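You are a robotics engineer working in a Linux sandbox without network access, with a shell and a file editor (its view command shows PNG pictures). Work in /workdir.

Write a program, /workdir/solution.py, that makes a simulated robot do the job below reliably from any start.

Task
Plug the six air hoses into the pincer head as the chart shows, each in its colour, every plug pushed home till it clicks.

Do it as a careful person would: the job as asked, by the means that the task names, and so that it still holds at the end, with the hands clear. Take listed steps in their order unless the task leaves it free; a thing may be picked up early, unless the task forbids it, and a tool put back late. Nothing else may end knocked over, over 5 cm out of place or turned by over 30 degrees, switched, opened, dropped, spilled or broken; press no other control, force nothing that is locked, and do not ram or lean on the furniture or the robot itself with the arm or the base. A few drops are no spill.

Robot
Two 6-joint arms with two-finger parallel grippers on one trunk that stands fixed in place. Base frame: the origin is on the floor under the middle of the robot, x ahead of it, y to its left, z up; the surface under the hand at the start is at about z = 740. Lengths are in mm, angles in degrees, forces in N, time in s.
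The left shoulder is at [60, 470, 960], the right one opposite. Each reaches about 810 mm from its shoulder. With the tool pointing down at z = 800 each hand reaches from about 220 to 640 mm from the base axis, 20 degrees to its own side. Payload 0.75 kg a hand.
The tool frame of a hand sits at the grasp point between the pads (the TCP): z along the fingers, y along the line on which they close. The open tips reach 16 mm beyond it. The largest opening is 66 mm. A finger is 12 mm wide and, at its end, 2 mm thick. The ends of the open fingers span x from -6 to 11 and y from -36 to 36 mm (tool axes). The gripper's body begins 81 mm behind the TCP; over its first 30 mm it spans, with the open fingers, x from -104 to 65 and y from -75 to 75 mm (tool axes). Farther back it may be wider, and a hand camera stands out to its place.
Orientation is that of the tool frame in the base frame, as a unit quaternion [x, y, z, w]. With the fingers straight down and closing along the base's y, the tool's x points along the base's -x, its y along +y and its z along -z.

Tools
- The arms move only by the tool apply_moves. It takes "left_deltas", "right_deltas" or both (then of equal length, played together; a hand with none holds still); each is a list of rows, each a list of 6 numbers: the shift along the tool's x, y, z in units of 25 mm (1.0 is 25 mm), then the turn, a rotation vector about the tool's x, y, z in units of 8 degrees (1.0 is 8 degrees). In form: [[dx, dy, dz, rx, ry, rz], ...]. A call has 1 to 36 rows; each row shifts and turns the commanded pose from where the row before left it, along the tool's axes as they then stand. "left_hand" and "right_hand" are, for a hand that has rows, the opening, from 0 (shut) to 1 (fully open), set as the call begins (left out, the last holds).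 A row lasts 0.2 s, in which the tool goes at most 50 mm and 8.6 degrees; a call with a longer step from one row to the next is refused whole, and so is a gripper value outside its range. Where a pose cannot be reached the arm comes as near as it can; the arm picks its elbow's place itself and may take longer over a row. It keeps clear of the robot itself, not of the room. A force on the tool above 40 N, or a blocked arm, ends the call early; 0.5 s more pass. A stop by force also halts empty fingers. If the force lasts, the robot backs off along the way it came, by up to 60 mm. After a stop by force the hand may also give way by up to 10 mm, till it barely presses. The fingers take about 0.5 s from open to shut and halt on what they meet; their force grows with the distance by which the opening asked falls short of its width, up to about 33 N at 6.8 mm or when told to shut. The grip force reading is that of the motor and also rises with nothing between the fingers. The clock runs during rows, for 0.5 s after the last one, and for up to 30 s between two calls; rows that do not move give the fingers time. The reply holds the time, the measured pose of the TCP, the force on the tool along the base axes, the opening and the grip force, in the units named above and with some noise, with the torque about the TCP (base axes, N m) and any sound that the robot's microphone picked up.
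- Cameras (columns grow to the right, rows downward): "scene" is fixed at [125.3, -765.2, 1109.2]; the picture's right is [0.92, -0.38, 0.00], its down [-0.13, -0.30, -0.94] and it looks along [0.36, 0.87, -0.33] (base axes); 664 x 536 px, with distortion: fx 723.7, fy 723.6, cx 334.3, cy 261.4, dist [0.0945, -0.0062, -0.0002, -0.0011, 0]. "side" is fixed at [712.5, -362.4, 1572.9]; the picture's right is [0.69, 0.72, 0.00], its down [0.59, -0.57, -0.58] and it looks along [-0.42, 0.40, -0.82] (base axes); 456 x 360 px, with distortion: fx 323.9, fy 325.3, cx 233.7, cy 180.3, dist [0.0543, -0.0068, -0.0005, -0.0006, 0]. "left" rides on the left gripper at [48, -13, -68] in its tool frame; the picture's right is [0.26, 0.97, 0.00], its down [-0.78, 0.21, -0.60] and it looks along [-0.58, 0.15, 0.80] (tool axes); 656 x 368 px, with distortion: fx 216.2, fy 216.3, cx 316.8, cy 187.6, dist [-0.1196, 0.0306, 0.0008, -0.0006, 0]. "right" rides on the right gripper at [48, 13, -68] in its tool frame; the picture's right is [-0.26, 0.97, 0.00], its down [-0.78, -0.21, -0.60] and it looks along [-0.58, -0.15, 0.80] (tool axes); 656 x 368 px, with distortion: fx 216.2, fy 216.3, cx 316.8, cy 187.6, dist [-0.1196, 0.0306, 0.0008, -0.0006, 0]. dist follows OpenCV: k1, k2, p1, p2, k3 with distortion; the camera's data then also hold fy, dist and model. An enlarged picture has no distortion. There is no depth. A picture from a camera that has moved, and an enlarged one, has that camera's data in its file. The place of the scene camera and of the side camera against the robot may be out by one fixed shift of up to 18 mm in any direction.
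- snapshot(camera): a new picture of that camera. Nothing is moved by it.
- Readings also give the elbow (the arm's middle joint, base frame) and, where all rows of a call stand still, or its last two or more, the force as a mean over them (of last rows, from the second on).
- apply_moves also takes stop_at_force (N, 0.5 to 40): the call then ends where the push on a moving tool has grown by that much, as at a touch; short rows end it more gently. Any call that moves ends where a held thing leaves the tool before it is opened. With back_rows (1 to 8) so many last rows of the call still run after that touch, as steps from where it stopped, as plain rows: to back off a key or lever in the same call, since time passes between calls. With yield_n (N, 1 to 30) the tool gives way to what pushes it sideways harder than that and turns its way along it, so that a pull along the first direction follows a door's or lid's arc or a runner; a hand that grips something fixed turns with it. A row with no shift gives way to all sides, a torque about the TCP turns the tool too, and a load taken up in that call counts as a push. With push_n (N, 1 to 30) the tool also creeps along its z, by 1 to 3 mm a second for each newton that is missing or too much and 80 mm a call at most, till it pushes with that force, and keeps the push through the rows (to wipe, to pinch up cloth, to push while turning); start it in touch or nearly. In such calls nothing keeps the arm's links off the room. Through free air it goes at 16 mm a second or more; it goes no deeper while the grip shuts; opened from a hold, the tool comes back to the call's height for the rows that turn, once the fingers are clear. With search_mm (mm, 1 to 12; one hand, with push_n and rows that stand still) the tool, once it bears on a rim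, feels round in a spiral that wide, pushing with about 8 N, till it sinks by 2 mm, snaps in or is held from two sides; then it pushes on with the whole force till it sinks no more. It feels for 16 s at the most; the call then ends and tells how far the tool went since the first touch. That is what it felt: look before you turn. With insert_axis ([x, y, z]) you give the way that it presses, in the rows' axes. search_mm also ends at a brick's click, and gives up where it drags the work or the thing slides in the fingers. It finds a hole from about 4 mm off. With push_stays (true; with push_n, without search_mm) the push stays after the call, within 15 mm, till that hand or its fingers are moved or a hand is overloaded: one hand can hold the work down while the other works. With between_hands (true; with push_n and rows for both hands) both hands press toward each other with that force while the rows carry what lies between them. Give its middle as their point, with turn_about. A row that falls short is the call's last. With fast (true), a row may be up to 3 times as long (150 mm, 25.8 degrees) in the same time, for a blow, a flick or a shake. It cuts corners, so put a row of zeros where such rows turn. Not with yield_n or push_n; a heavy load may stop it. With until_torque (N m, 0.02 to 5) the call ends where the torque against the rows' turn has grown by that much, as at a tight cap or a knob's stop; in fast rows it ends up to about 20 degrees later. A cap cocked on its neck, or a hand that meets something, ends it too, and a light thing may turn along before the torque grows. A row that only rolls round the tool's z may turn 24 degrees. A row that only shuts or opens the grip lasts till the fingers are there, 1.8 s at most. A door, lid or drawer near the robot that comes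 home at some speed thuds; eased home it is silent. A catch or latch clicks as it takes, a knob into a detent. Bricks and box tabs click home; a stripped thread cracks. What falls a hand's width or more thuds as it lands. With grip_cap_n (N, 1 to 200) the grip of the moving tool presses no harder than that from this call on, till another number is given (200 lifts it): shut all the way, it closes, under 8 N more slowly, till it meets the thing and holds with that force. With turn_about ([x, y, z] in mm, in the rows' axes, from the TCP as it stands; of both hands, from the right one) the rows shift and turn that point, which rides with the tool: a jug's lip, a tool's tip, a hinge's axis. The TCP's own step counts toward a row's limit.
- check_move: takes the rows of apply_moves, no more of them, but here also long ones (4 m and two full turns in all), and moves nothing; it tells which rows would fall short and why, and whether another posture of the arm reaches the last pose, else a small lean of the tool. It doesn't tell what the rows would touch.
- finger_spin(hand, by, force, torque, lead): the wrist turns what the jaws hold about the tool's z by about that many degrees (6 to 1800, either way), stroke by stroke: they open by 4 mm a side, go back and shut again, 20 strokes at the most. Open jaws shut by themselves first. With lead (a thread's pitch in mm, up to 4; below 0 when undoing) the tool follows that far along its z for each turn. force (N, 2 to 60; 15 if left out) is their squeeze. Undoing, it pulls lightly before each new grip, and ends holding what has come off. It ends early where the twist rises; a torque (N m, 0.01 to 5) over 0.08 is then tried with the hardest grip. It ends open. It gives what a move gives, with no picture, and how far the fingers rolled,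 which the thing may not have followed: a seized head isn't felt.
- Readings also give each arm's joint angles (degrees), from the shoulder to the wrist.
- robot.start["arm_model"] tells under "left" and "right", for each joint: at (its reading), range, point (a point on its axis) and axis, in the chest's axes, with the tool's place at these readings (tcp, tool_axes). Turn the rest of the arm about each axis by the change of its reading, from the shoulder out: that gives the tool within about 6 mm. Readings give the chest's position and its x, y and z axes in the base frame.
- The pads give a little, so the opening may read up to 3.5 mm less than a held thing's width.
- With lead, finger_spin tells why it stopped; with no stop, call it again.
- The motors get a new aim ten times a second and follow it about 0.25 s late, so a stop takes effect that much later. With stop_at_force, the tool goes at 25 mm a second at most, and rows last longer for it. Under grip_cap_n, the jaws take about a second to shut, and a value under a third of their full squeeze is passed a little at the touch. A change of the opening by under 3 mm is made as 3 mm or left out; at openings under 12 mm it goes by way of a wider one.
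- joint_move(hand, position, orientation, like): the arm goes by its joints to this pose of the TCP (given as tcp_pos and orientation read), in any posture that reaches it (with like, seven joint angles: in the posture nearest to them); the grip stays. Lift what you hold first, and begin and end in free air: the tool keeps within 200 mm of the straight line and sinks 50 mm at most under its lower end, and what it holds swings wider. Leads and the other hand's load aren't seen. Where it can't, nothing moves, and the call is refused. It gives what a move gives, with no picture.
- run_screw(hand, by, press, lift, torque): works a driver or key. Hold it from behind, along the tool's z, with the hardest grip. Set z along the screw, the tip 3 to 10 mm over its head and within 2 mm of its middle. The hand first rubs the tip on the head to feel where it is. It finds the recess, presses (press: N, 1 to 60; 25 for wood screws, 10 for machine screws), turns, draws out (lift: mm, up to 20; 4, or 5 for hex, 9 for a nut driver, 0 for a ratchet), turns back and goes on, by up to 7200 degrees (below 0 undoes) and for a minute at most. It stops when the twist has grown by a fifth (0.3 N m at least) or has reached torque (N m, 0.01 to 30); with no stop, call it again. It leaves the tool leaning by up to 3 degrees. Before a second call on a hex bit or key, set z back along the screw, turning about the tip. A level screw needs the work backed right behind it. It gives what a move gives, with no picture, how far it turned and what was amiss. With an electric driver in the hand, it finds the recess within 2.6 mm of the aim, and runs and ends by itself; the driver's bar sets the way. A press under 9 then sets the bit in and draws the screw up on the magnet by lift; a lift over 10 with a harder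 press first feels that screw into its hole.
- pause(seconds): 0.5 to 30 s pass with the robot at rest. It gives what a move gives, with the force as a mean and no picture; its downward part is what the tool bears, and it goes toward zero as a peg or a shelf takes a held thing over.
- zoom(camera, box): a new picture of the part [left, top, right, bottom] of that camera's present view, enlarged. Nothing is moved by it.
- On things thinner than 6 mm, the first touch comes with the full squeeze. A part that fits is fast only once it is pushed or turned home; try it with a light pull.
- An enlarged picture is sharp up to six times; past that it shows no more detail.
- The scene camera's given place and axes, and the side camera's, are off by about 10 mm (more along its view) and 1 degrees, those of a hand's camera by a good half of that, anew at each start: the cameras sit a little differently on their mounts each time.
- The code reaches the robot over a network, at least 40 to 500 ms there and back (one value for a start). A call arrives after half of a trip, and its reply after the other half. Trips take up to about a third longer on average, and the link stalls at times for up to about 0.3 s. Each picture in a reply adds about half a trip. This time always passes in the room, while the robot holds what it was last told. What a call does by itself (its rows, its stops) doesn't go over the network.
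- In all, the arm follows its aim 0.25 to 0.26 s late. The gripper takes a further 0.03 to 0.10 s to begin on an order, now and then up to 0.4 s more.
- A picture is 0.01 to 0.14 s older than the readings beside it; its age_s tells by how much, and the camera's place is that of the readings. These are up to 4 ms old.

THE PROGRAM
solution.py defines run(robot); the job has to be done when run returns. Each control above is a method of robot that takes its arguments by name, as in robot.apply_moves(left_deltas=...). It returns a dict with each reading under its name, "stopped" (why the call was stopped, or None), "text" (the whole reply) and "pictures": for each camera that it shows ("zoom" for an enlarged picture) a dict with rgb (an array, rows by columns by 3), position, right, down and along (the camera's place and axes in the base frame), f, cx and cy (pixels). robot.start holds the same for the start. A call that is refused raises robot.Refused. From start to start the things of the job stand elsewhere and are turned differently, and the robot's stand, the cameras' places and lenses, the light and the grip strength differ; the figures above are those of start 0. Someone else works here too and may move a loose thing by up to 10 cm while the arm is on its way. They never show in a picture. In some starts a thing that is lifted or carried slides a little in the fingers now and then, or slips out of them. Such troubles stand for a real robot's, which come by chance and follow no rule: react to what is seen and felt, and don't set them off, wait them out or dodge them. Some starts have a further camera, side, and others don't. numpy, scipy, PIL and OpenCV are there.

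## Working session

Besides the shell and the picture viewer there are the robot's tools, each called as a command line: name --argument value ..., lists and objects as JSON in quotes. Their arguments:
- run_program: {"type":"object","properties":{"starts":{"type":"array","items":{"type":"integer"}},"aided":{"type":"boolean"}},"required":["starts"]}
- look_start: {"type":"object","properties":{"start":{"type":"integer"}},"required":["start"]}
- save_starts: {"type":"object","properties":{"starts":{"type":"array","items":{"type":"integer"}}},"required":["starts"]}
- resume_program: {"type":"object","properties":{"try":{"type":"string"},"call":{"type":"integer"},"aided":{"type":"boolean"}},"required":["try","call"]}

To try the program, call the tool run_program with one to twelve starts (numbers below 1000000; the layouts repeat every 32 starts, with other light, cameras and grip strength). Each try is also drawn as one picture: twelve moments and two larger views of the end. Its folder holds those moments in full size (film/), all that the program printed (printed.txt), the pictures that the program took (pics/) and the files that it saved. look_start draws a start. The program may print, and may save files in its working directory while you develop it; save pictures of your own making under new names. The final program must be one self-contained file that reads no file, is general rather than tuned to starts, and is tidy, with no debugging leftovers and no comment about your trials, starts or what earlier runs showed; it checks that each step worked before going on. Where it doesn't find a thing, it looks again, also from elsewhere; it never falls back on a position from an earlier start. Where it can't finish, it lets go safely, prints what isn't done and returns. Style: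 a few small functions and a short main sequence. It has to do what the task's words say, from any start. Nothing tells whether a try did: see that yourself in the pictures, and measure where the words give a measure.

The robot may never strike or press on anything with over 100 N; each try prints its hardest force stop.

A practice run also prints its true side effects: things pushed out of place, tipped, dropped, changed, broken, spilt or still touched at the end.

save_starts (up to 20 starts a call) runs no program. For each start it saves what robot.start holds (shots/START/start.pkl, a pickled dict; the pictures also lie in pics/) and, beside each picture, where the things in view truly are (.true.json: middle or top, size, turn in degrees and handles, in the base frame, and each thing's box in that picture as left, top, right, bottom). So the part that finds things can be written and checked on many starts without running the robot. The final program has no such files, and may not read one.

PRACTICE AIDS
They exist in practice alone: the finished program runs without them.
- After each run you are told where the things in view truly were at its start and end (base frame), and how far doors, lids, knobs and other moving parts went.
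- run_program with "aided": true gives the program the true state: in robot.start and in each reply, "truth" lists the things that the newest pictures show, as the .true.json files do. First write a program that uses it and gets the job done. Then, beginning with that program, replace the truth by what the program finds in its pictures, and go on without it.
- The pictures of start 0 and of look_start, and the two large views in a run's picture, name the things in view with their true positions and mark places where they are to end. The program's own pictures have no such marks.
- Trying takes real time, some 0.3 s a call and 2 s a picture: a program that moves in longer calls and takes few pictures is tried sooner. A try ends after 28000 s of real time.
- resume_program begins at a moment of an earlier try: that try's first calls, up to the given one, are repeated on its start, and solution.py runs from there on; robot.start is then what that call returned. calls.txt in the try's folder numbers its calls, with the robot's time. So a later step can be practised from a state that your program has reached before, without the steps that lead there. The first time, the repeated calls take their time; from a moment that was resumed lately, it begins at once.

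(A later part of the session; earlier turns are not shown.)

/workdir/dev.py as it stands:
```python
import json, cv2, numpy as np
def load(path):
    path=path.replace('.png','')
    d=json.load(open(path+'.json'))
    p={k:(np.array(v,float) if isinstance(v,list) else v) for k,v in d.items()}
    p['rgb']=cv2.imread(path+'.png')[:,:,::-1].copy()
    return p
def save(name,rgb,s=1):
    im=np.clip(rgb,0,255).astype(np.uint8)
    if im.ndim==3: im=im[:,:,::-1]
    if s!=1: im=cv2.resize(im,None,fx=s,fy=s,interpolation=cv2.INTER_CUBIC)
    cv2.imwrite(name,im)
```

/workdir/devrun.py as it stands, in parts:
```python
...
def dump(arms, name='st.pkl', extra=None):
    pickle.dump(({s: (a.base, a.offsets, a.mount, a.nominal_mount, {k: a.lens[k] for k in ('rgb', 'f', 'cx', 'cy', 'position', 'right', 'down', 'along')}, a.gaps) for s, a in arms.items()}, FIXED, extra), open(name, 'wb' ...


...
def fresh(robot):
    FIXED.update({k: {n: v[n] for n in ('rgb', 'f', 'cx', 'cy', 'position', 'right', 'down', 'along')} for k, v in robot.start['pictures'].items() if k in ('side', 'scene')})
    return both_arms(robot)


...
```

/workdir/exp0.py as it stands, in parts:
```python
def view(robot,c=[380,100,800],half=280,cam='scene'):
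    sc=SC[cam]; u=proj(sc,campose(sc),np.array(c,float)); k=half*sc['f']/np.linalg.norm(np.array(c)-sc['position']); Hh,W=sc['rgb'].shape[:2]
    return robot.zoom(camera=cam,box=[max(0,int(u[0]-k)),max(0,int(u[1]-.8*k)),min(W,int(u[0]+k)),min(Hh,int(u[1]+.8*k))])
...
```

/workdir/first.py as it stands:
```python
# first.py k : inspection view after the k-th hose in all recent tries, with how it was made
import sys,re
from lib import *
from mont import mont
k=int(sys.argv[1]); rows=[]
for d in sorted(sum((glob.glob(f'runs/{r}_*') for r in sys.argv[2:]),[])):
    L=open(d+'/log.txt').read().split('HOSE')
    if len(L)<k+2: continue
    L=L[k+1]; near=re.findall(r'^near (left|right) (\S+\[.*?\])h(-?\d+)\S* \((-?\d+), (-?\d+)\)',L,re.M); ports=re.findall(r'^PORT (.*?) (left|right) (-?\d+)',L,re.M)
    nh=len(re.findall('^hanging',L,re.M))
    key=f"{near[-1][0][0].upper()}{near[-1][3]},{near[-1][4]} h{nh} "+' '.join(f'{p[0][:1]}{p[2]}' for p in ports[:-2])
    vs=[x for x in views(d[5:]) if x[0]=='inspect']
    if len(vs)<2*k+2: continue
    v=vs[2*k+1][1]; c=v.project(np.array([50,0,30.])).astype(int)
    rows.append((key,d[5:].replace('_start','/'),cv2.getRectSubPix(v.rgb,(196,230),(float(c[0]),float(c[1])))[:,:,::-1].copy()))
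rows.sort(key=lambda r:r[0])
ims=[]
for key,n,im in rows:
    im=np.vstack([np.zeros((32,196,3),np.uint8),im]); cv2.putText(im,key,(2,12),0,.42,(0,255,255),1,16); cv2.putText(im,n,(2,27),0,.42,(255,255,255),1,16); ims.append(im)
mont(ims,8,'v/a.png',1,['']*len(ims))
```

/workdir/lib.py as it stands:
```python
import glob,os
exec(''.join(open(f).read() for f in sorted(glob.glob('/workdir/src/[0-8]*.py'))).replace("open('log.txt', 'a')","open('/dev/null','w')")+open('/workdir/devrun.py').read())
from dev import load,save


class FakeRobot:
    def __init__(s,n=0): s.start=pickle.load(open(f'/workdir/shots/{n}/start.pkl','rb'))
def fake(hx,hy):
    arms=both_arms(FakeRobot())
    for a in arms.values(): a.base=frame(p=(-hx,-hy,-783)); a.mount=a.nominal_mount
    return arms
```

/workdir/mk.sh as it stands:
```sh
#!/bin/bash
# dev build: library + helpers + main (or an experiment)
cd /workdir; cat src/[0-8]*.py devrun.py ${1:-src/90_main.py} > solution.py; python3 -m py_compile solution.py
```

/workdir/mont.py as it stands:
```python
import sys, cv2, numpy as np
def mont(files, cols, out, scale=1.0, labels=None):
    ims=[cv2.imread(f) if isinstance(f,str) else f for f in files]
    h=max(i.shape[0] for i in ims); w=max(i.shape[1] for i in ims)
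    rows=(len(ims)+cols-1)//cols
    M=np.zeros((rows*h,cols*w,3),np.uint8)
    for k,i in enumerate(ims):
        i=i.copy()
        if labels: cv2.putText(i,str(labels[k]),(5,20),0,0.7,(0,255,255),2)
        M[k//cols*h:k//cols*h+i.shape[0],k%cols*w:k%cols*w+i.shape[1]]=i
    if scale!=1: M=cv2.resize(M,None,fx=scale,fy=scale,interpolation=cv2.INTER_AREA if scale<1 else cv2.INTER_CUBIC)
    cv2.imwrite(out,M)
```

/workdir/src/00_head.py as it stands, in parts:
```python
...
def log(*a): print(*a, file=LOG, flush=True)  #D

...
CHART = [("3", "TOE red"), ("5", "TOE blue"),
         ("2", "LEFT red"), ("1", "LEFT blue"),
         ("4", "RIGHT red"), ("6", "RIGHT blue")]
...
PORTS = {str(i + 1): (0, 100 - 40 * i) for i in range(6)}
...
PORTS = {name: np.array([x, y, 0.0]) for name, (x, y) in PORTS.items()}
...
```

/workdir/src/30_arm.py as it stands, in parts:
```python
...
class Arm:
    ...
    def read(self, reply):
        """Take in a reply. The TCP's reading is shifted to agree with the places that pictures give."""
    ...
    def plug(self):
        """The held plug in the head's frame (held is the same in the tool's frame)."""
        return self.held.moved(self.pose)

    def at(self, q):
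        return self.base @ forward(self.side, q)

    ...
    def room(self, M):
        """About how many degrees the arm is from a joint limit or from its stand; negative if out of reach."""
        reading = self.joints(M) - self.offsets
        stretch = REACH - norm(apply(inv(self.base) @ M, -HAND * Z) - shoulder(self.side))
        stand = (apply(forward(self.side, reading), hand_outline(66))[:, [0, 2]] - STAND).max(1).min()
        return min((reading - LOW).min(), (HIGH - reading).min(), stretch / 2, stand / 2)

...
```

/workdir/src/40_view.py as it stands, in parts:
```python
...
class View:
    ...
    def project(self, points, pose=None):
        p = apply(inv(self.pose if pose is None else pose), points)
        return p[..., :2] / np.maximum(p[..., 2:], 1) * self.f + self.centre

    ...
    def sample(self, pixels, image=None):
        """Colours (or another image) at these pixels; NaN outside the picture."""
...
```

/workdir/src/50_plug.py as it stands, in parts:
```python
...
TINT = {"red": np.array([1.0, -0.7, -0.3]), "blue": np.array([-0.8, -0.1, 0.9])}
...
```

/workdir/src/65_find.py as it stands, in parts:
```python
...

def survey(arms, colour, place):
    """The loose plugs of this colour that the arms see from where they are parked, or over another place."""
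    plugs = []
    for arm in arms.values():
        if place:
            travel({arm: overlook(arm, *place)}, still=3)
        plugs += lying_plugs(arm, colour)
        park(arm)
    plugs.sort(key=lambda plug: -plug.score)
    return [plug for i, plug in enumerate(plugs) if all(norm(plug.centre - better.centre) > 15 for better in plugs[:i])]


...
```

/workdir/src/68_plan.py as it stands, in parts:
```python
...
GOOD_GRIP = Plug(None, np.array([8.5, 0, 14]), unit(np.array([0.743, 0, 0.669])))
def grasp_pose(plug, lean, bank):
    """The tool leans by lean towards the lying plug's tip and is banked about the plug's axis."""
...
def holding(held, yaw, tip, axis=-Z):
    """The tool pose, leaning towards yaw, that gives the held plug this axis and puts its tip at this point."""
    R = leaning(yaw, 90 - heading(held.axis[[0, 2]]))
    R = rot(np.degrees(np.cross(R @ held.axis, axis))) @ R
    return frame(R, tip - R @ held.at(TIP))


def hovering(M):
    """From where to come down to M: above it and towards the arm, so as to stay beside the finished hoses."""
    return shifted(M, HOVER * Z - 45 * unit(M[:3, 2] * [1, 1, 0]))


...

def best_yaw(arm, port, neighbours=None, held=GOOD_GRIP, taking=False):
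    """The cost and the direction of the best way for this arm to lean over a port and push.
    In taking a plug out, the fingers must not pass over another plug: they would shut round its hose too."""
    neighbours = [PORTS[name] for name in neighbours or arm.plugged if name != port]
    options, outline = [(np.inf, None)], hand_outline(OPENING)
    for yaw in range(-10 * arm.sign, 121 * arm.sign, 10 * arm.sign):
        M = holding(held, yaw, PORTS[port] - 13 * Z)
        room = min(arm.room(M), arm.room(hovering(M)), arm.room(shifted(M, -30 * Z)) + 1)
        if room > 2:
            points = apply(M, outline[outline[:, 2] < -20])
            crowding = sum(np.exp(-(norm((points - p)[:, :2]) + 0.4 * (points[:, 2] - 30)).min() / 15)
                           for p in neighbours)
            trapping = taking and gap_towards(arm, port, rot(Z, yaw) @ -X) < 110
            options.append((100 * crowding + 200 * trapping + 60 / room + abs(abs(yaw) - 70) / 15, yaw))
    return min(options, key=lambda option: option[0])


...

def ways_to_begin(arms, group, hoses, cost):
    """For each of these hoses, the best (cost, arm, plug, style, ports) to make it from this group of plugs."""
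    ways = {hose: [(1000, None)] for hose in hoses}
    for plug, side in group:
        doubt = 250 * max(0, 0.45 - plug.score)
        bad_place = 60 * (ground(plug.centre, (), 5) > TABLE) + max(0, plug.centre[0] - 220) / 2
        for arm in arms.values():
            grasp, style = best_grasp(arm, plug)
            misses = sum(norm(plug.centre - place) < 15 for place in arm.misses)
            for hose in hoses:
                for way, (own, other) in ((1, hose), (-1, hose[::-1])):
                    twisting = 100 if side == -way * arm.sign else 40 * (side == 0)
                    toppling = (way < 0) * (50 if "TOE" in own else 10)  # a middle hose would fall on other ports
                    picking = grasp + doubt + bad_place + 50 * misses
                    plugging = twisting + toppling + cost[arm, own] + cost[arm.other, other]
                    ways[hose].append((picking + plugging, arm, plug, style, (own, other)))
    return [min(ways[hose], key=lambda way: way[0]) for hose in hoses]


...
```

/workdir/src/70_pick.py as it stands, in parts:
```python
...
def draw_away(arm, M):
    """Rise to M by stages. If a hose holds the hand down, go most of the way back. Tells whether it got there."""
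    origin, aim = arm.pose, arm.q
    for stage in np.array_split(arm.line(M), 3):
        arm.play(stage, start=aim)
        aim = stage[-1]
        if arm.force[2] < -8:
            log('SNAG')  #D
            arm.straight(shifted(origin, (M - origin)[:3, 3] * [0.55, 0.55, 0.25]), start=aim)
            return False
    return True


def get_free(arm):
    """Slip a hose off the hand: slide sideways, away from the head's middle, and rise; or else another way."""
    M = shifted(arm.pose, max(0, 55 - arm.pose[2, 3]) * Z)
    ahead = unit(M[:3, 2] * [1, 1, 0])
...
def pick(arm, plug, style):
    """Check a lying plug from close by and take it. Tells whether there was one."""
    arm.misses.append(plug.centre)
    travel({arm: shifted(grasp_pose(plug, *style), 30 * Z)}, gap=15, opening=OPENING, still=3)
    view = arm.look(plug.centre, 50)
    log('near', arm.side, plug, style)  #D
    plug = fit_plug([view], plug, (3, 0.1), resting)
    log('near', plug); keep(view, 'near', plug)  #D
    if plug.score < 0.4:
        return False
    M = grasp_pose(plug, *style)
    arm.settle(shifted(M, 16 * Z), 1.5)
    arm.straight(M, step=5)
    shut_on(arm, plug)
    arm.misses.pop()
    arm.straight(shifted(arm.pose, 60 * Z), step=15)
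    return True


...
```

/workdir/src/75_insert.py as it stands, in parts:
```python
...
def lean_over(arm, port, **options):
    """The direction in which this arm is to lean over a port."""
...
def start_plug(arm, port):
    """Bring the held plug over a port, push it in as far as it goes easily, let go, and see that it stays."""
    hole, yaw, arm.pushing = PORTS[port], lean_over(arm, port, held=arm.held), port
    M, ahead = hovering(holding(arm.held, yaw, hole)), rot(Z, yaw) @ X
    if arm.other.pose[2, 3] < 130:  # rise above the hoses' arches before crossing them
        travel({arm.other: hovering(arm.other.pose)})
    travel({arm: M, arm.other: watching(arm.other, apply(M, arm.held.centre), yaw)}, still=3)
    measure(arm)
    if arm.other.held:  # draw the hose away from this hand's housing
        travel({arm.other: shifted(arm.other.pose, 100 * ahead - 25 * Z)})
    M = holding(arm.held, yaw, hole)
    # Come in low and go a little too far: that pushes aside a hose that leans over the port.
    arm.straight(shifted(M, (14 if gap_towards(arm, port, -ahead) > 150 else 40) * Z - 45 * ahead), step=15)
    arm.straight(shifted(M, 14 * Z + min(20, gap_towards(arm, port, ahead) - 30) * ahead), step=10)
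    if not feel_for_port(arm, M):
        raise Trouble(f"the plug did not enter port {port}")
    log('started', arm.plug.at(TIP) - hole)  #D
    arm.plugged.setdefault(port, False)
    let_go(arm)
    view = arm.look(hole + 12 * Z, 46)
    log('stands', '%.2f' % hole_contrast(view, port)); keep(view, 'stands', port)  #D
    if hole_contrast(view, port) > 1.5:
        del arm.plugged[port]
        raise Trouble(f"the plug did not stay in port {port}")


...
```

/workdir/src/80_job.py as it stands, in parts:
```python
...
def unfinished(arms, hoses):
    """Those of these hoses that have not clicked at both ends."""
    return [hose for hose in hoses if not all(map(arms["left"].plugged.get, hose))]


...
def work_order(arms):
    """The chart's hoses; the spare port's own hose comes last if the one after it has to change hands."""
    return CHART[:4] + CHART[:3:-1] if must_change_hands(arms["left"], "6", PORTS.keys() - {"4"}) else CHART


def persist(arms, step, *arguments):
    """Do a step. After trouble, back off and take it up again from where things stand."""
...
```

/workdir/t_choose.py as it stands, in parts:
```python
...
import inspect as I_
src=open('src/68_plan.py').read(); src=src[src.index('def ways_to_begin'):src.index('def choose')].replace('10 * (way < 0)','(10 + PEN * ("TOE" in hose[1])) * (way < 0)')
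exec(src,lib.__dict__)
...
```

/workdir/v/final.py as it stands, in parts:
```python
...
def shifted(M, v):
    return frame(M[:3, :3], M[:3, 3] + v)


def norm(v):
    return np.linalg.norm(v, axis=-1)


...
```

View /workdir/v/a.png

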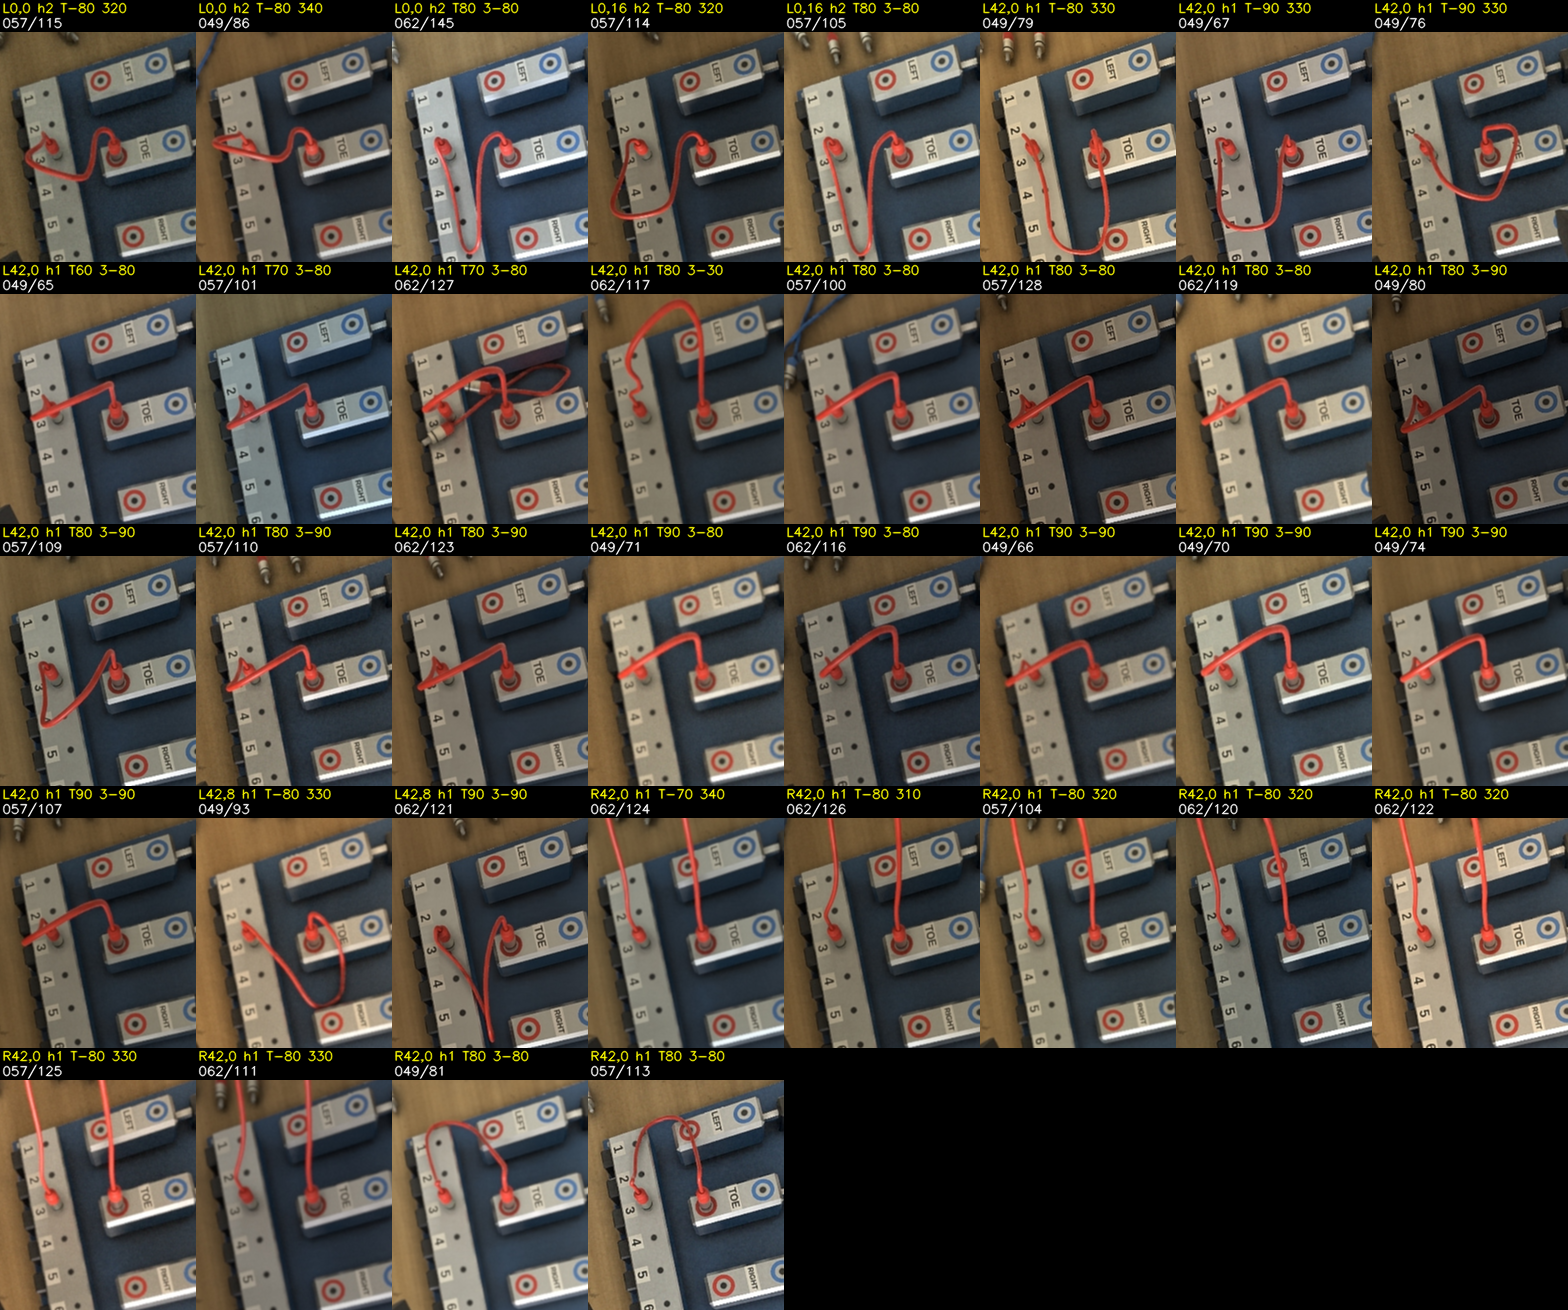

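```bash
cd /workdir; cat > t_yaw.py <<'E'
from lib import *
for hx in (338,388,438):
  for hy in (-100,-50,0,50,100):
    arms=fake(hx,hy); out=[]
    for side,port,nb in (('left','3',['TOE red']),('right','3',['TOE red']),('left','5',['3','TOE red','TOE blue']),('right','5',['3','TOE red','TOE blue'])):
        arm=arms[side]; rs=[]
        for yaw in (0,10,20,30,40,50):
            M=holding(GOOD_GRIP,yaw*arm.sign,PORTS[port]-13*Z)
            rs.append(int(min(arm.room(M), arm.room(hovering(M)), arm.room(shifted(M, -30 * Z)) + 1)))
        c,y=best_yaw(arm,port,nb)
        out.append(f"{side[0]}{port} {' '.join('%3d'%r for r in rs)} ->{y} {min(c,999):.0f}")
    print(hx,'%4d'%hy,' | '.join(out))
E
python3 t_yaw.py; python3 first.py 1 049 057 062
```

```text
338 -100 l3   5  11  11  12  10   0 ->-90 8 | r3  11  11  11  12   6  -5 ->30 8 | l5 -24 -10  -3   3   8   8 ->-40 31 | r5  11  11  10   2  -5  -9 ->90 5
338  -50 l3  11  11  11  12   8   0 ->-90 7 | r3  11  11  11  12   8  -1 ->30 8 | l5  -3   4  10  12  13   3 ->-20 18 | r5  11  11  11  12   2  -8 ->90 4
338    0 l3  11  11  11  12   8   0 ->-90 7 | r3  11  11  11  12   8   0 ->30 8 | l5  10  11  11  12   9   0 ->0 13 | r5  11  11  11  12   8  -3 ->90 5
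338   50 l3  11  11  11  12   7  -4 ->-80 6 | r3   8  11  11  12  10   0 ->30 8 | l5  11  11  11  12   8   1 ->10 11 | r5  11  11  11  12   8   0 ->100 5
338  100 l3  11  11  11  10   0  -9 ->-80 6 | r3  -7   2   8  12  14   3 ->40 8 | l5  11  11  11  12   9  -2 ->10 11 | r5  11  11  11  12   8   0 ->100 5
388 -100 l3   2   8  13  16   7  -2 ->-30 7 | r3  27  25  17  10   0 -11 ->-10 7 | l5 -29 -16  -7  -1   3   6 ->-40 39 | r5  27  21  12   3  -7  -4 ->80 4
388  -50 l3  13  17  20  13   4  -4 ->-90 6 | r3  22  25  19  11   3  -4 ->10 7 | l5  -7   1   7  11  10   0 ->-20 21 | r5  27  23  17  10  -1  -8 ->90 4
388    0 l3  20  24  20  11   3  -3 ->-90 6 | r3  14  18  21  13   4  -4 ->20 7 | l5   7  12  16  16   6  -3 ->-10 13 | r5  25  26  18  10   2  -7 ->90 4
388   50 l3  26  25  17  10   1 -10 ->-80 6 | r3   4  10  14  17   6  -3 ->30 7 | l5  16  20  22  12   3  -3 ->0 10 | r5  19  22  20  11   3  -2 ->90 5
388  100 l3  27  23  16   9  -2  -7 ->-80 5 | r3  -9  -2   4   9  11   1 ->40 8 | l5  23  26  19  11   4  -5 ->10 9 | r5  11  15  19  14   4  -4 ->90 5
438 -100 l3  -4   4   9  12   5  -3 ->-80 7 | r3  25  21  13   6  -2  -4 ->-10 7 | l5 -36 -24 -13  -7  -3   0 ->None 999 | r5  25  18  12   0 -10   1 ->80 3
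438  -50 l3   9  14  17  10   0  -9 ->-80 6 | r3  19  22  16   7  -1  -7 ->10 7 | l5 -13  -6   2   6   9   1 ->-40 29 | r5  28  20  12   5  -5  -2 ->80 4
438    0 l3  17  21  16   7  -1 -11 ->-80 6 | r3  11  15  18  10   0  -9 ->20 7 | l5   2   8  12  13   3  -6 ->-10 15 | r5  22  23  14   6   0  -4 ->80 4
438   50 l3  24  22  13   6  -1  -4 ->-80 5 | r3   0   6  11  14   4  -5 ->30 8 | l5  13  17  19   9   0  -9 ->0 11 | r5  16  19  17   8  -1  -7 ->80 5
438  100 l3  27  19  12   4  -6  -2 ->-80 5 | r3 -17  -7   0   4   7   3 ->40 11 | l5  20  23  15   6  -1  -5 ->10 9 | r5   7  12  15  11   1  -8 ->80 5
```

View /workdir/v/a.png

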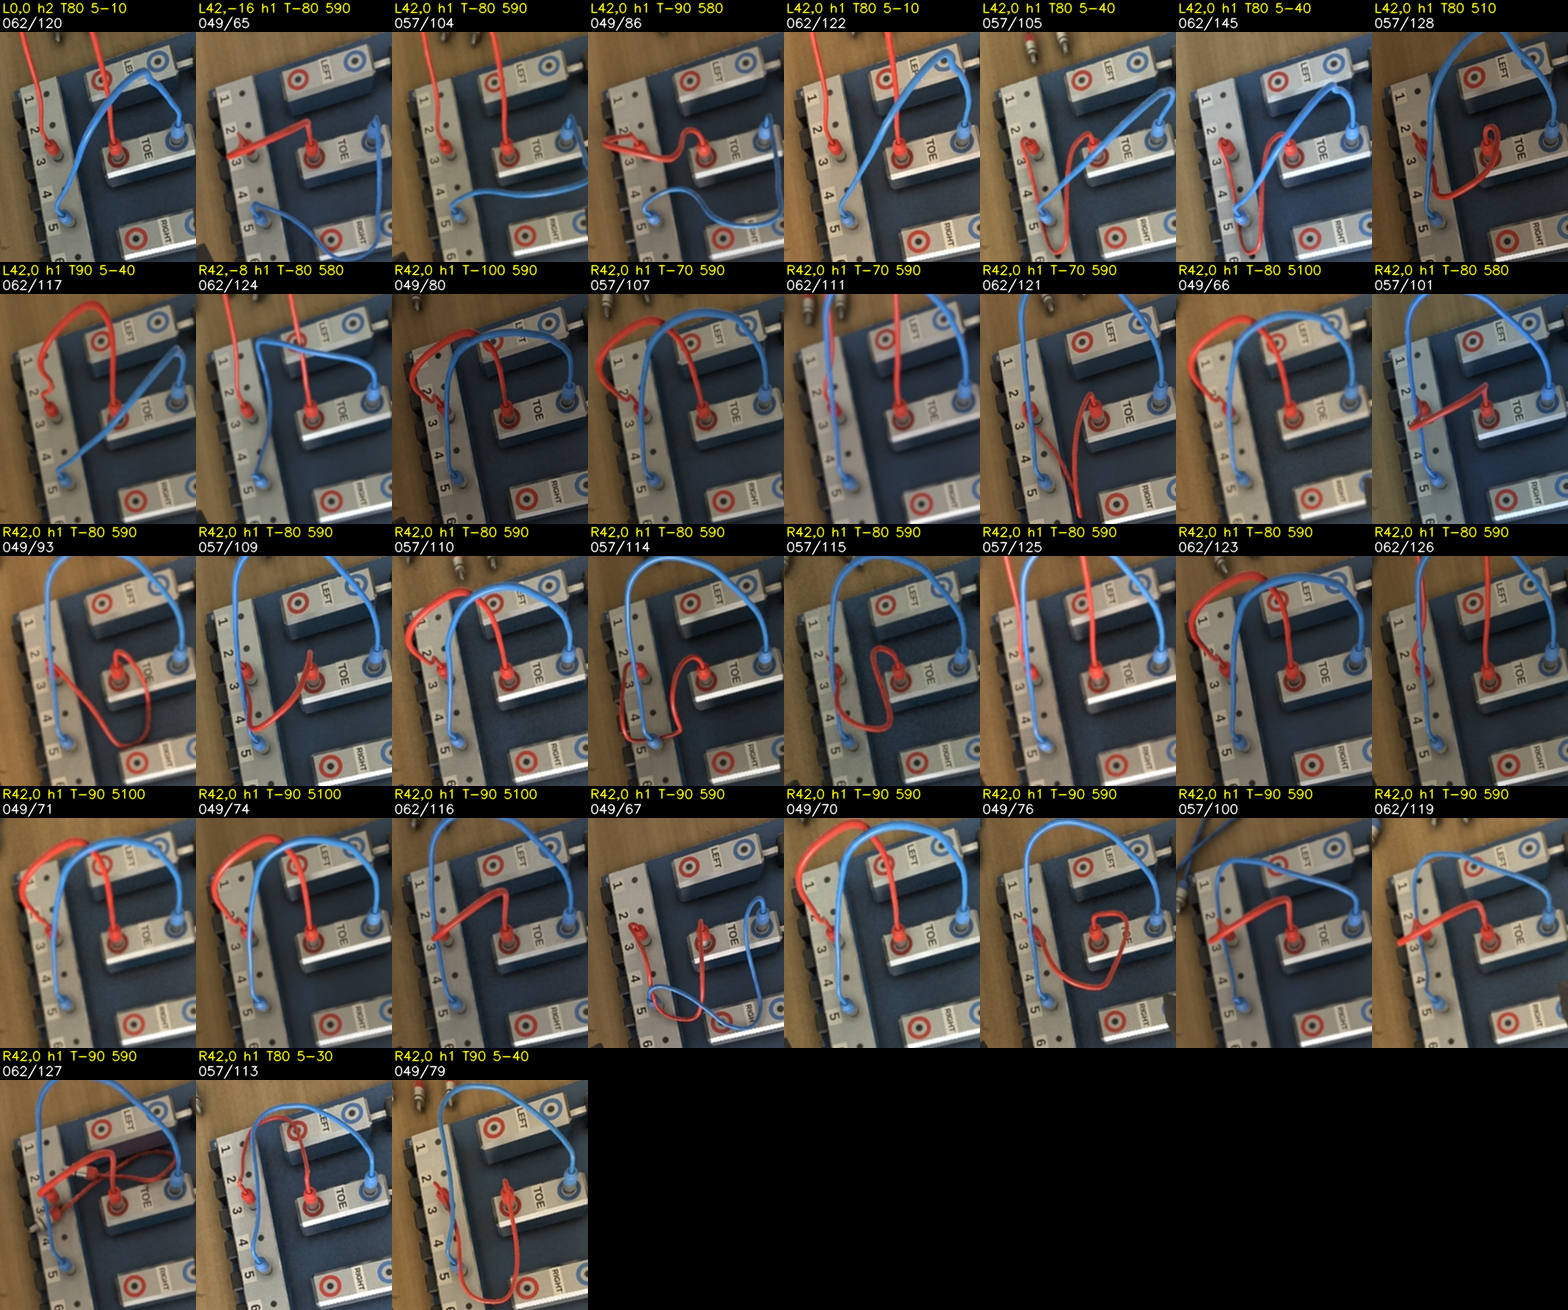

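```bash
cd /workdir; cp -r src old/src_062
python3 - <<'E'
def rep(p,a,b):
    s=open('/workdir/src/'+p).read(); assert s.count(a)==1,(p,a,s.count(a)); open('/workdir/src/'+p,'w').write(s.replace(a,b))
rep('68_plan.py','''def best_yaw(arm, port, neighbours=None, held=GOOD_GRIP, taking=False):
    """The cost and the direction of the best way for this arm to lean over a port and push.
    In taking a plug out, the fingers must not pass over another plug: they would shut round its hose too."""
''','''def best_yaw(arm, port, neighbours=None, held=GOOD_GRIP, taking=False, upright=False):
    """The cost and the direction of the best way for this arm to lean over a port and push.
    In taking a plug out, the fingers must not pass over another plug: they would shut round its hose too.
    For a hose to stand upright, the hand has to come from behind the row, not from the side."""
''')
rep('68_plan.py','''            options.append((100 * crowding + 200 * trapping + 60 / room + abs(abs(yaw) - 70) / 15, yaw))
''','''            dislike = abs(yaw * arm.sign - 20) / 2 if upright else abs(abs(yaw) - 70) / 15
            options.append((100 * crowding + 200 * trapping + 60 / room + dislike, yaw))
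''')
rep('75_insert.py','''    hole, yaw, arm.pushing = PORTS[port], lean_over(arm, port, held=arm.held), port
''','''    yaw = lean_over(arm, port, held=arm.held, upright="TOE" in dict(CHART).get(port, ""))
    hole, arm.pushing = PORTS[port], port
''')
rep('65_find.py','''def survey(arms, colour, place):''','''def hose_beside(view, plug):
    """Whether a hose runs so close beside a lying plug that the fingers would take it along."""
    along, across = np.meshgrid(np.arange(-2, 12, 2), [-13, -11.5, -10, -8.5, 8.5, 10, 11.5, 13])
    points = plug.at(along[..., None]) + across[..., None] * np.cross(Z, plug.axis) - 4.3 * Z
    colours = np.nan_to_num(view.sample(view.project(points)))
    tints = np.max([colours @ tint for tint in TINT.values()], 0) / (colours.max(-1) + 12)
    return np.median(tints.max(0)) > 0.42


def survey(arms, colour, place):''')
rep('68_plan.py','''            misses = sum(norm(plug.centre - place) < 15 for place in arm.misses)
''','')
rep('68_plan.py','''50 * misses
''','''50 * misses(arm, plug)
''')
rep('68_plan.py','''def ways_to_begin(''','''def misses(arm, plug):
    """How much has gone wrong for this arm at this lying plug."""
    return sum(norm(plug.centre - place) < 15 for place in arm.misses)


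def ways_to_begin(''')
rep('70_pick.py','''    """Check a lying plug from close by and take it. Tells whether there was one."""
    arm.misses.append(plug.centre)
''','''    """Check a lying plug from close by and take it. Tells whether it was fit to take."""
    first_time = not misses(arm, plug)
    arm.misses.append(plug.centre)
''')
rep('70_pick.py','''        return False
    M = grasp_pose(plug, *style)
''','''        return False
    if first_time and hose_beside(view, plug):
        arm.misses += 3 * [plug.centre]
        log('BESIDE')  #D
        return False
    M = grasp_pose(plug, *style)
''')
rep('70_pick.py','''    arm.misses.pop()
''','''    arm.misses.clear()
''')
E
cat > e_two.py <<'E'


def run(robot):
    arms = fresh(robot)
    with contextlib.suppress(Trouble):
        persist(arms, set_up)
        dump(arms)
        order = work_order(arms)
        for _ in range(2):
            log('HOSE', unfinished(arms, order)[0], arms['left'].reply['time_s'])
            persist(arms, connect, unfinished(arms, order))
            persist(arms, inspect)
E
./mk.sh e_two.py; cat > t_yaw2.py <<'E'
from lib import *
for hx in (338,388,438):
  for hy in (-100,-50,0,50,100):
    arms=fake(hx,hy); out=[]
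    for side,port,nb in (('left','3',['TOE red']),('right','3',['TOE red']),('left','5',['3','TOE red','TOE blue']),('right','5',['3','TOE red','TOE blue'])):
        c,y=best_yaw(arms[side],port,nb,upright=True)
        out.append(f"{side[0]}{port} {y} {min(c,999):.0f}")
    print(hx,'%4d'%hy,' | '.join(out))
E
python3 t_yaw2.py
```

```text
338 -100 l3 -20 6 | r3 20 6 | l5 -40 39 | r5 20 7
338  -50 l3 -20 6 | r3 20 6 | l5 -20 15 | r5 20 7
338    0 l3 -20 6 | r3 20 6 | l5 -10 14 | r5 20 7
338   50 l3 -20 6 | r3 20 6 | l5 -10 14 | r5 20 7
338  100 l3 -20 6 | r3 20 8 | l5 -10 14 | r5 20 7
388 -100 l3 -20 5 | r3 20 4 | l5 -40 47 | r5 20 6
388  -50 l3 -20 3 | r3 20 4 | l5 -20 17 | r5 20 5
388    0 l3 -20 3 | r3 20 3 | l5 -20 13 | r5 20 4
388   50 l3 -20 4 | r3 20 5 | l5 -10 12 | r5 20 4
388  100 l3 -20 4 | r3 30 12 | l5 -10 11 | r5 20 4
438 -100 l3 -20 7 | r3 20 5 | l5 None 999 | r5 20 6
438  -50 l3 -20 4 | r3 20 4 | l5 -30 34 | r5 20 6
438    0 l3 -20 4 | r3 20 4 | l5 -20 14 | r5 20 5
438   50 l3 -20 5 | r3 20 6 | l5 -20 12 | r5 20 5
438  100 l3 -20 5 | r3 30 19 | l5 -10 11 | r5 20 5
```

run_program --starts '[145,121,127,105,109,119,124,100]'

```text
start 145: the program ran to its end; ended at 725 s after 303 calls; force stops 0; side effects: none; picture: runs/063_start145/film.png
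truly, at the start (base frame, mm): blue air hose middle [337.0, 259.0, 743.0]; blue hose plug middle [332.0, 158.0, 747.0], turned 10.0 degrees; blue hose plug middle [375.0, 165.0, 747.0], turned 11.0 degrees; red air hose middle [521.0, 307.0, 743.0]; red hose plug middle [474.0, 218.0, 747.0], turned -15.0 degrees; red hose plug middle [516.0, 206.0, 747.0], turned 164.0 degrees; red air hose middle [644.0, 253.0, 743.0]; red hose plug middle [592.0, 167.0, 747.0], turned -18.0 degrees; red hose plug middle [634.0, 153.0, 747.0], turned 161.0 degrees; red air hose middle [407.0, -363.0, 746.0]; red hose plug middle [357.0, -272.0, 747.0], turned -160.0 degrees; red hose plug middle [393.0, -266.0, 747.0], turned -159.0 degrees; blue air hose middle [468.0, -367.0, 744.0]; blue hose plug middle [456.0, -268.0, 747.0], turned 175.0 degrees; blue hose plug middle [498.0, -270.0, 747.0], turned 176.0 degrees; blue air hose middle [617.0, -369.0, 743.0]
truly, at the end (base frame, mm): blue air hose middle [511.0, -99.0, 882.0]; blue hose plug middle [570.0, -50.0, 791.0], turned 107.0 degrees; blue hose plug middle [438.0, -110.0, 791.0], turned 155.0 degrees; red air hose middle [521.0, 307.0, 743.0]; red hose plug middle [474.0, 218.0, 747.0], turned -16.0 degrees; red hose plug middle [515.0, 206.0, 747.0], turned 163.0 degrees; red air hose middle [465.0, -51.0, 887.0]; red hose plug middle [505.0, -50.0, 791.0], turned 74.0 degrees; red hose plug middle [438.0, -30.0, 791.0], turned 160.0 degrees; red air hose middle [407.0, -363.0, 746.0]; red hose plug middle [357.0, -272.0, 747.0], turned -160.0 degrees; red hose plug middle [393.0, -266.0, 747.0], turned -159.0 degrees; blue air hose middle [468.0, -367.0, 744.0]; blue hose plug middle [456.0, -268.0, 747.0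], turned 175.0 degrees; blue hose plug middle [498.0, -270.0, 747.0], turned 176.0 degrees; blue air hose middle [617.0, -369.0, 743.0]

start 121: the program ran to its end; ended at 697 s after 287 calls; force stops 0; side effects: none; picture: runs/063_start121/film.png
truly, at the start (base frame, mm): blue air hose middle [258.0, 228.0, 743.0]; blue hose plug middle [263.0, 127.0, 747.0], turned 16.0 degrees; blue hose plug middle [306.0, 138.0, 747.0], turned 16.0 degrees; red air hose middle [432.0, 251.0, 743.0]; red hose plug middle [422.0, 150.0, 747.0], turned 8.0 degrees; red hose plug middle [466.0, 156.0, 747.0], turned -173.0 degrees; red air hose middle [594.0, 269.0, 743.0]; red hose plug middle [554.0, 176.0, 747.0], turned -10.0 degrees; red hose plug middle [597.0, 168.0, 747.0], turned 169.0 degrees; red air hose middle [254.0, -323.0, 743.0]; red hose plug middle [268.0, -223.0, 747.0], turned 157.0 degrees; red hose plug middle [309.0, -238.0, 747.0], turned 156.0 degrees; blue air hose middle [403.0, -361.0, 743.0]; blue hose plug middle [405.0, -260.0, 747.0], turned 156.0 degrees; blue hose plug middle [448.0, -271.0, 747.0], turned -13.0 degrees; blue air hose middle [523.0, -397.0, 743.0]
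truly, at the end (base frame, mm): blue air hose middle [258.0, 228.0, 743.0]; blue hose plug middle [263.0, 127.0, 747.0], turned 16.0 degrees; blue hose plug middle [306.0, 138.0, 747.0], turned 16.0 degrees; red air hose middle [432.0, 251.0, 743.0]; red hose plug middle [422.0, 150.0, 747.0], turned 8.0 degrees; red hose plug middle [466.0, 156.0, 747.0], turned -173.0 degrees; red air hose middle [594.0, 269.0, 743.0]; red hose plug middle [554.0, 176.0, 747.0], turned -10.0 degrees; red hose plug middle [597.0, 168.0, 747.0], turned 169.0 degrees; red air hose middle [432.0, -27.0, 887.0]; red hose plug middle [455.0, -50.0, 791.0], turned 71.0 degrees; red hose plug middle [388.0, -30.0, 791.0], turned 29.0 degrees; blue air hose middle [403.0, -361.0, 743.0]; blue hose plug middle [405.0, -260.0, 747.0], turned 156.0 degrees; blue hose plug middle [448.0, -271.0, 747.0], turned -13.0 degrees; blue air hose middle [456.0, -66.0, 881.0]

start 127: the program ran to its end; ended at 683 s after 300 calls; force stops 0; side effects: none; picture: runs/063_start127/film.png
truly, at the start (base frame, mm): blue air hose middle [361.0, 474.0, 746.0]; blue hose plug middle [310.0, 386.0, 747.0], turned -30.0 degrees; blue hose plug middle [356.0, 372.0, 747.0], turned -137.0 degrees; red air hose middle [386.0, 439.0, 743.0]; red hose plug middle [423.0, 345.0, 747.0], turned 36.0 degrees; red hose plug middle [459.0, 370.0, 747.0], turned -149.0 degrees; red air hose middle [476.0, 398.0, 743.0]; red hose plug middle [508.0, 301.0, 747.0], turned 34.0 degrees; red hose plug middle [544.0, 325.0, 747.0], turned -148.0 degrees; red air hose middle [279.0, -215.0, 743.0]; red hose plug middle [252.0, -117.0, 747.0], turned -179.0 degrees; red hose plug middle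 [296.0, -115.0, 747.0], turned -178.0 degrees; blue air hose middle [444.0, -191.0, 743.0]; blue hose plug middle [408.0, -97.0, 747.0], turned 178.0 degrees; blue hose plug middle [451.0, -90.0, 747.0], turned 9.0 degrees; blue air hose middle [586.0, -219.0, 743.0]
truly, at the end (base frame, mm): blue air hose middle [361.0, 474.0, 746.0]; blue hose plug middle [310.0, 386.0, 747.0], turned -30.0 degrees; blue hose plug middle [356.0, 372.0, 747.0], turned -137.0 degrees; red air hose middle [386.0, 439.0, 743.0]; red hose plug middle [423.0, 345.0, 747.0], turned 36.0 degrees; red hose plug middle [459.0, 370.0, 747.0], turned -149.0 degrees; red air hose middle [476.0, 398.0, 743.0]; red hose plug middle [508.0, 301.0, 747.0], turned 34.0 degrees; red hose plug middle [544.0, 325.0, 747.0], turned -148.0 degrees; red air hose middle [437.0, 132.0, 883.0]; red hose plug middle [455.0, 100.0, 791.0], turned 73.0 degrees; red hose plug middle [388.0, 120.0, 791.0], turned 13.0 degrees; blue air hose middle [440.0, -192.0, 743.0]; blue hose plug middle [408.0, -97.0, 747.0], turned 9.0 degrees; blue hose plug middle [451.0, -91.0, 747.0], turned 6.0 degrees; blue air hose middle [442.0, 105.0, 844.0]

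start 105: the program ran to its end; ended at 712 s after 308 calls; force stops 0; side effects: none; picture: runs/063_start105/film.png
truly, at the start (base frame, mm): blue air hose middle [350.0, 261.0, 743.0]; blue hose plug middle [364.0, 160.0, 747.0], turned 21.0 degrees; blue hose plug middle [406.0, 176.0, 747.0], turned 22.0 degrees; red air hose middle [468.0, 237.0, 743.0]; red hose plug middle [447.0, 138.0, 747.0], turned 1.0 degrees; red hose plug middle [491.0, 138.0, 747.0], turned -180.0 degrees; red air hose middle [628.0, 237.0, 743.0]; red hose plug middle [551.0, 172.0, 747.0], turned -37.0 degrees; red hose plug middle [585.0, 146.0, 747.0], turned 142.0 degrees; red air hose middle [404.0, -395.0, 743.0]; red hose plug middle [350.0, -310.0, 747.0], turned -159.0 degrees; red hose plug middle [391.0, -294.0, 747.0], turned -169.0 degrees; blue air hose middle [464.0, -343.0, 743.0]; blue hose plug middle [465.0, -242.0, 747.0], turned -11.0 degrees; blue hose plug middle [508.0, -252.0, 747.0], turned -13.0 degrees; blue air hose middle [542.0, -406.0, 743.0]
truly, at the end (base frame, mm): blue air hose middle [514.0, -88.0, 883.0]; blue hose plug middle [570.0, -50.0, 791.0], turned 107.0 degrees; blue hose plug middle [438.0, -110.0, 791.0], turned 155.0 degrees; red air hose middle [468.0, 237.0, 743.0]; red hose plug middle [447.0, 138.0, 747.0], turned 1.0 degrees; red hose plug middle [491.0, 138.0, 747.0], turned -179.0 degrees; red air hose middle [472.0, -57.0, 886.0]; red hose plug middle [505.0, -50.0, 791.0], turned 74.0 degrees; red hose plug middle [438.0, -30.0, 791.0], turned 166.0 degrees; red air hose middle [404.0, -395.0, 743.0]; red hose plug middle [350.0, -310.0, 747.0], turned -159.0 degrees; red hose plug middle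 [391.0, -294.0, 747.0], turned -169.0 degrees; blue air hose middle [464.0, -343.0, 743.0]; blue hose plug middle [465.0, -242.0, 747.0], turned -11.0 degrees; blue hose plug middle [508.0, -252.0, 747.0], turned -13.0 degrees; blue air hose middle [542.0, -406.0, 743.0]

start 109: the program ran to its end; ended at 697 s after 285 calls; force stops 0; side effects: none; picture: runs/063_start109/film.png
truly, at the start (base frame, mm): blue air hose middle [252.0, 329.0, 743.0]; blue hose plug middle [261.0, 227.0, 747.0], turned 18.0 degrees; blue hose plug middle [303.0, 241.0, 747.0], turned 19.0 degrees; red air hose middle [465.0, 308.0, 745.0]; red hose plug middle [392.0, 237.0, 747.0], turned -52.0 degrees; red hose plug middle [432.0, 212.0, 747.0], turned -15.0 degrees; red air hose middle [447.0, 312.0, 744.0]; red hose plug middle [498.0, 224.0, 747.0], turned -62.0 degrees; red hose plug middle [529.0, 257.0, 747.0], turned -99.0 degrees; red air hose middle [365.0, -336.0, 744.0]; red hose plug middle [304.0, -254.0, 747.0], turned 24.0 degrees; red hose plug middle [343.0, -238.0, 747.0], turned -116.0 degrees; blue air hose middle [400.0, -324.0, 744.0]; blue hose plug middle [404.0, -224.0, 747.0], turned -13.0 degrees; blue hose plug middle [446.0, -234.0, 747.0], turned -16.0 degrees; blue air hose middle [547.0, -346.0, 743.0]
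truly, at the end (base frame, mm): blue air hose middle [252.0, 329.0, 743.0]; blue hose plug middle [261.0, 227.0, 747.0], turned 18.0 degrees; blue hose plug middle [303.0, 241.0, 747.0], turned 19.0 degrees; red air hose middle [444.0, 323.0, 743.0]; red hose plug middle [390.0, 238.0, 747.0], turned -20.0 degrees; red hose plug middle [433.0, 222.0, 747.0], turned 161.0 degrees; red air hose middle [429.0, -2.0, 887.0]; red hose plug middle [455.0, 0.0, 791.0], turned 103.0 degrees; red hose plug middle [388.0, 20.0, 791.0], turned 150.0 degrees; red air hose middle [365.0, -336.0, 744.0]; red hose plug middle [304.0, -254.0, 747.0], turned 24.0 degrees; red hose plug middle [343.0, -238.0, 747.0], turned -116.0 degrees; blue air hose middle [400.0, -324.0, 744.0]; blue hose plug middle [404.0, -224.0, 747.0], turned -13.0 degrees; blue hose plug middle [446.0, -234.0, 747.0], turned -16.0 degrees; blue air hose middle [457.0, -17.0, 881.0]

start 119: the program ran to its end; ended at 829 s after 304 calls; force stops 0; side effects: none; picture: runs/063_start119/film.png
truly, at the start (base frame, mm): blue air hose middle [314.0, 413.0, 743.0]; blue hose plug middle [239.0, 345.0, 747.0], turned -35.0 degrees; blue hose plug middle [275.0, 320.0, 747.0], turned -34.0 degrees; red air hose middle [414.0, 408.0, 743.0]; red hose plug middle [368.0, 318.0, 747.0], turned -14.0 degrees; red hose plug middle [411.0, 307.0, 747.0], turned 165.0 degrees; red air hose middle [534.0, 407.0, 743.0]; red hose plug middle [508.0, 310.0, 747.0], turned -2.0 degrees; red hose plug middle [552.0, 308.0, 747.0], turned 177.0 degrees; red air hose middle [266.0, -154.0, 743.0]; red hose plug middle [218.0, -65.0, 747.0], turned -165.0 degrees; red hose plug middle [260.0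, -53.0, 747.0], turned -165.0 degrees; blue air hose middle [320.0, -208.0, 745.0]; blue hose plug middle [301.0, -109.0, 747.0], turned -170.0 degrees; blue hose plug middle [344.0, -110.0, 747.0], turned 176.0 degrees; blue air hose middle [604.0, -196.0, 743.0]
truly, at the end (base frame, mm): blue air hose middle [314.0, 413.0, 743.0]; blue hose plug middle [239.0, 345.0, 747.0], turned -35.0 degrees; blue hose plug middle [275.0, 320.0, 747.0], turned -34.0 degrees; red air hose middle [414.0, 408.0, 743.0]; red hose plug middle [368.0, 318.0, 747.0], turned -14.0 degrees; red hose plug middle [411.0, 307.0, 747.0], turned 165.0 degrees; red air hose middle [381.0, 99.0, 886.0]; red hose plug middle [405.0, 100.0, 791.0], turned 104.0 degrees; red hose plug middle [338.0, 120.0, 791.0], turned 158.0 degrees; red air hose middle [266.0, -154.0, 743.0]; red hose plug middle [218.0, -65.0, 747.0], turned -164.0 degrees; red hose plug middle [260.0, -53.0, 747.0], turned -164.0 degrees; blue air hose middle [408.0, 84.0, 880.0]; blue hose plug middle [470.0, 100.0, 791.0], turned 80.0 degrees; blue hose plug middle [338.0, 40.0, 791.0], turned 17.0 degrees; blue air hose middle [604.0, -196.0, 743.0]

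start 124: the program ran to its end; ended at 644 s after 275 calls; force stops 0; side effects: none; picture: runs/063_start124/film.png
truly, at the start (base frame, mm): blue air hose middle [330.0, 428.0, 743.0]; blue hose plug middle [332.0, 327.0, 747.0], turned 15.0 degrees; blue hose plug middle [375.0, 338.0, 747.0], turned 15.0 degrees; red air hose middle [499.0, 415.0, 743.0]; red hose plug middle [434.0, 338.0, 747.0], turned -27.0 degrees; red hose plug middle [473.0, 318.0, 747.0], turned 152.0 degrees; red air hose middle [702.0, 385.0, 743.0]; red hose plug middle [652.0, 297.0, 747.0], turned -16.0 degrees; red hose plug middle [694.0, 284.0, 747.0], turned 163.0 degrees; red air hose middle [339.0, -220.0, 743.0]; red hose plug middle [312.0, -122.0, 747.0], turned -179.0 degrees; red hose plug middle [356.0, -120.0, 747.0], turned -178.0 degrees; blue air hose middle [554.0, -239.0, 743.0]; blue hose plug middle [481.0, -169.0, 747.0], turned -157.0 degrees; blue hose plug middle [518.0, -145.0, 747.0], turned 34.0 degrees; blue air hose middle [659.0, -231.0, 743.0]
truly, at the end (base frame, mm): blue air hose middle [330.0, 428.0, 743.0]; blue hose plug middle [332.0, 327.0, 747.0], turned 15.0 degrees; blue hose plug middle [375.0, 338.0, 747.0], turned 15.0 degrees; red air hose middle [465.0, 60.0, 860.0]; red hose plug middle [505.0, 100.0, 791.0], turned 79.0 degrees; red hose plug middle [438.0, 120.0, 791.0], turned 147.0 degrees; red air hose middle [702.0, 385.0, 743.0]; red hose plug middle [652.0, 297.0, 747.0], turned -16.0 degrees; red hose plug middle [694.0, 284.0, 747.0], turned 163.0 degrees; red air hose middle [339.0, -220.0, 743.0]; red hose plug middle [312.0, -122.0, 747.0], turned -179.0 degrees; red hose plug middle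 [356.0, -120.0, 747.0], turned -178.0 degrees; blue air hose middle [478.0, 112.0, 833.0]; blue hose plug middle [570.0, 100.0, 791.0], turned 83.0 degrees; blue hose plug middle [438.0, 40.0, 791.0], turned 19.0 degrees; blue air hose middle [659.0, -231.0, 743.0]

start 100: the program ran to its end; ended at 691 s after 288 calls; force stops 0; side effects: none; picture: runs/063_start100/film.png
truly, at the start (base frame, mm): blue air hose middle [332.0, 282.0, 744.0]; blue hose plug middle [267.0, 204.0, 747.0], turned -29.0 degrees; blue hose plug middle [305.0, 184.0, 747.0], turned -28.0 degrees; red air hose middle [352.0, 370.0, 743.0]; red hose plug middle [386.0, 275.0, 747.0], turned 33.0 degrees; red hose plug middle [423.0, 298.0, 747.0], turned -148.0 degrees; red air hose middle [525.0, 390.0, 743.0]; red hose plug middle [500.0, 292.0, 747.0], turned -1.0 degrees; red hose plug middle [544.0, 291.0, 747.0], turned 178.0 degrees; red air hose middle [308.0, -181.0, 743.0]; red hose plug middle [254.0, -95.0, 747.0], turned -162.0 degrees; red hose plug middle [295.0, -80.0, 747.0], turned -161.0 degrees; blue air hose middle [450.0, -248.0, 743.0]; blue hose plug middle [431.0, -148.0, 747.0], turned 168.0 degrees; blue hose plug middle [475.0, -150.0, 747.0], turned -1.0 degrees; blue air hose middle [520.0, -295.0, 743.0]
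truly, at the end (base frame, mm): blue air hose middle [372.0, 249.0, 746.0]; blue hose plug middle [289.0, 192.0, 747.0], turned -59.0 degrees; blue hose plug middle [320.0, 173.0, 747.0], turned -95.0 degrees; red air hose middle [433.0, 48.0, 886.0]; red hose plug middle [455.0, 50.0, 791.0], turned 105.0 degrees; red hose plug middle [388.0, 70.0, 791.0], turned 152.0 degrees; red air hose middle [525.0, 390.0, 743.0]; red hose plug middle [500.0, 292.0, 747.0], turned -1.0 degrees; red hose plug middle [544.0, 291.0, 747.0], turned 178.0 degrees; red air hose middle [308.0, -181.0, 743.0]; red hose plug middle [254.0, -95.0, 747.0], turned -162.0 degrees; red hose plug middle [295.0, -80.0, 747.0], turned -161.0 degrees; blue air hose middle [449.0, -248.0, 743.0]; blue hose plug middle [431.0, -148.0, 747.0], turned 178.0 degrees; blue hose plug middle [475.0, -150.0, 747.0], turned -2.0 degrees; blue air hose middle [456.0, 33.0, 880.0]
```

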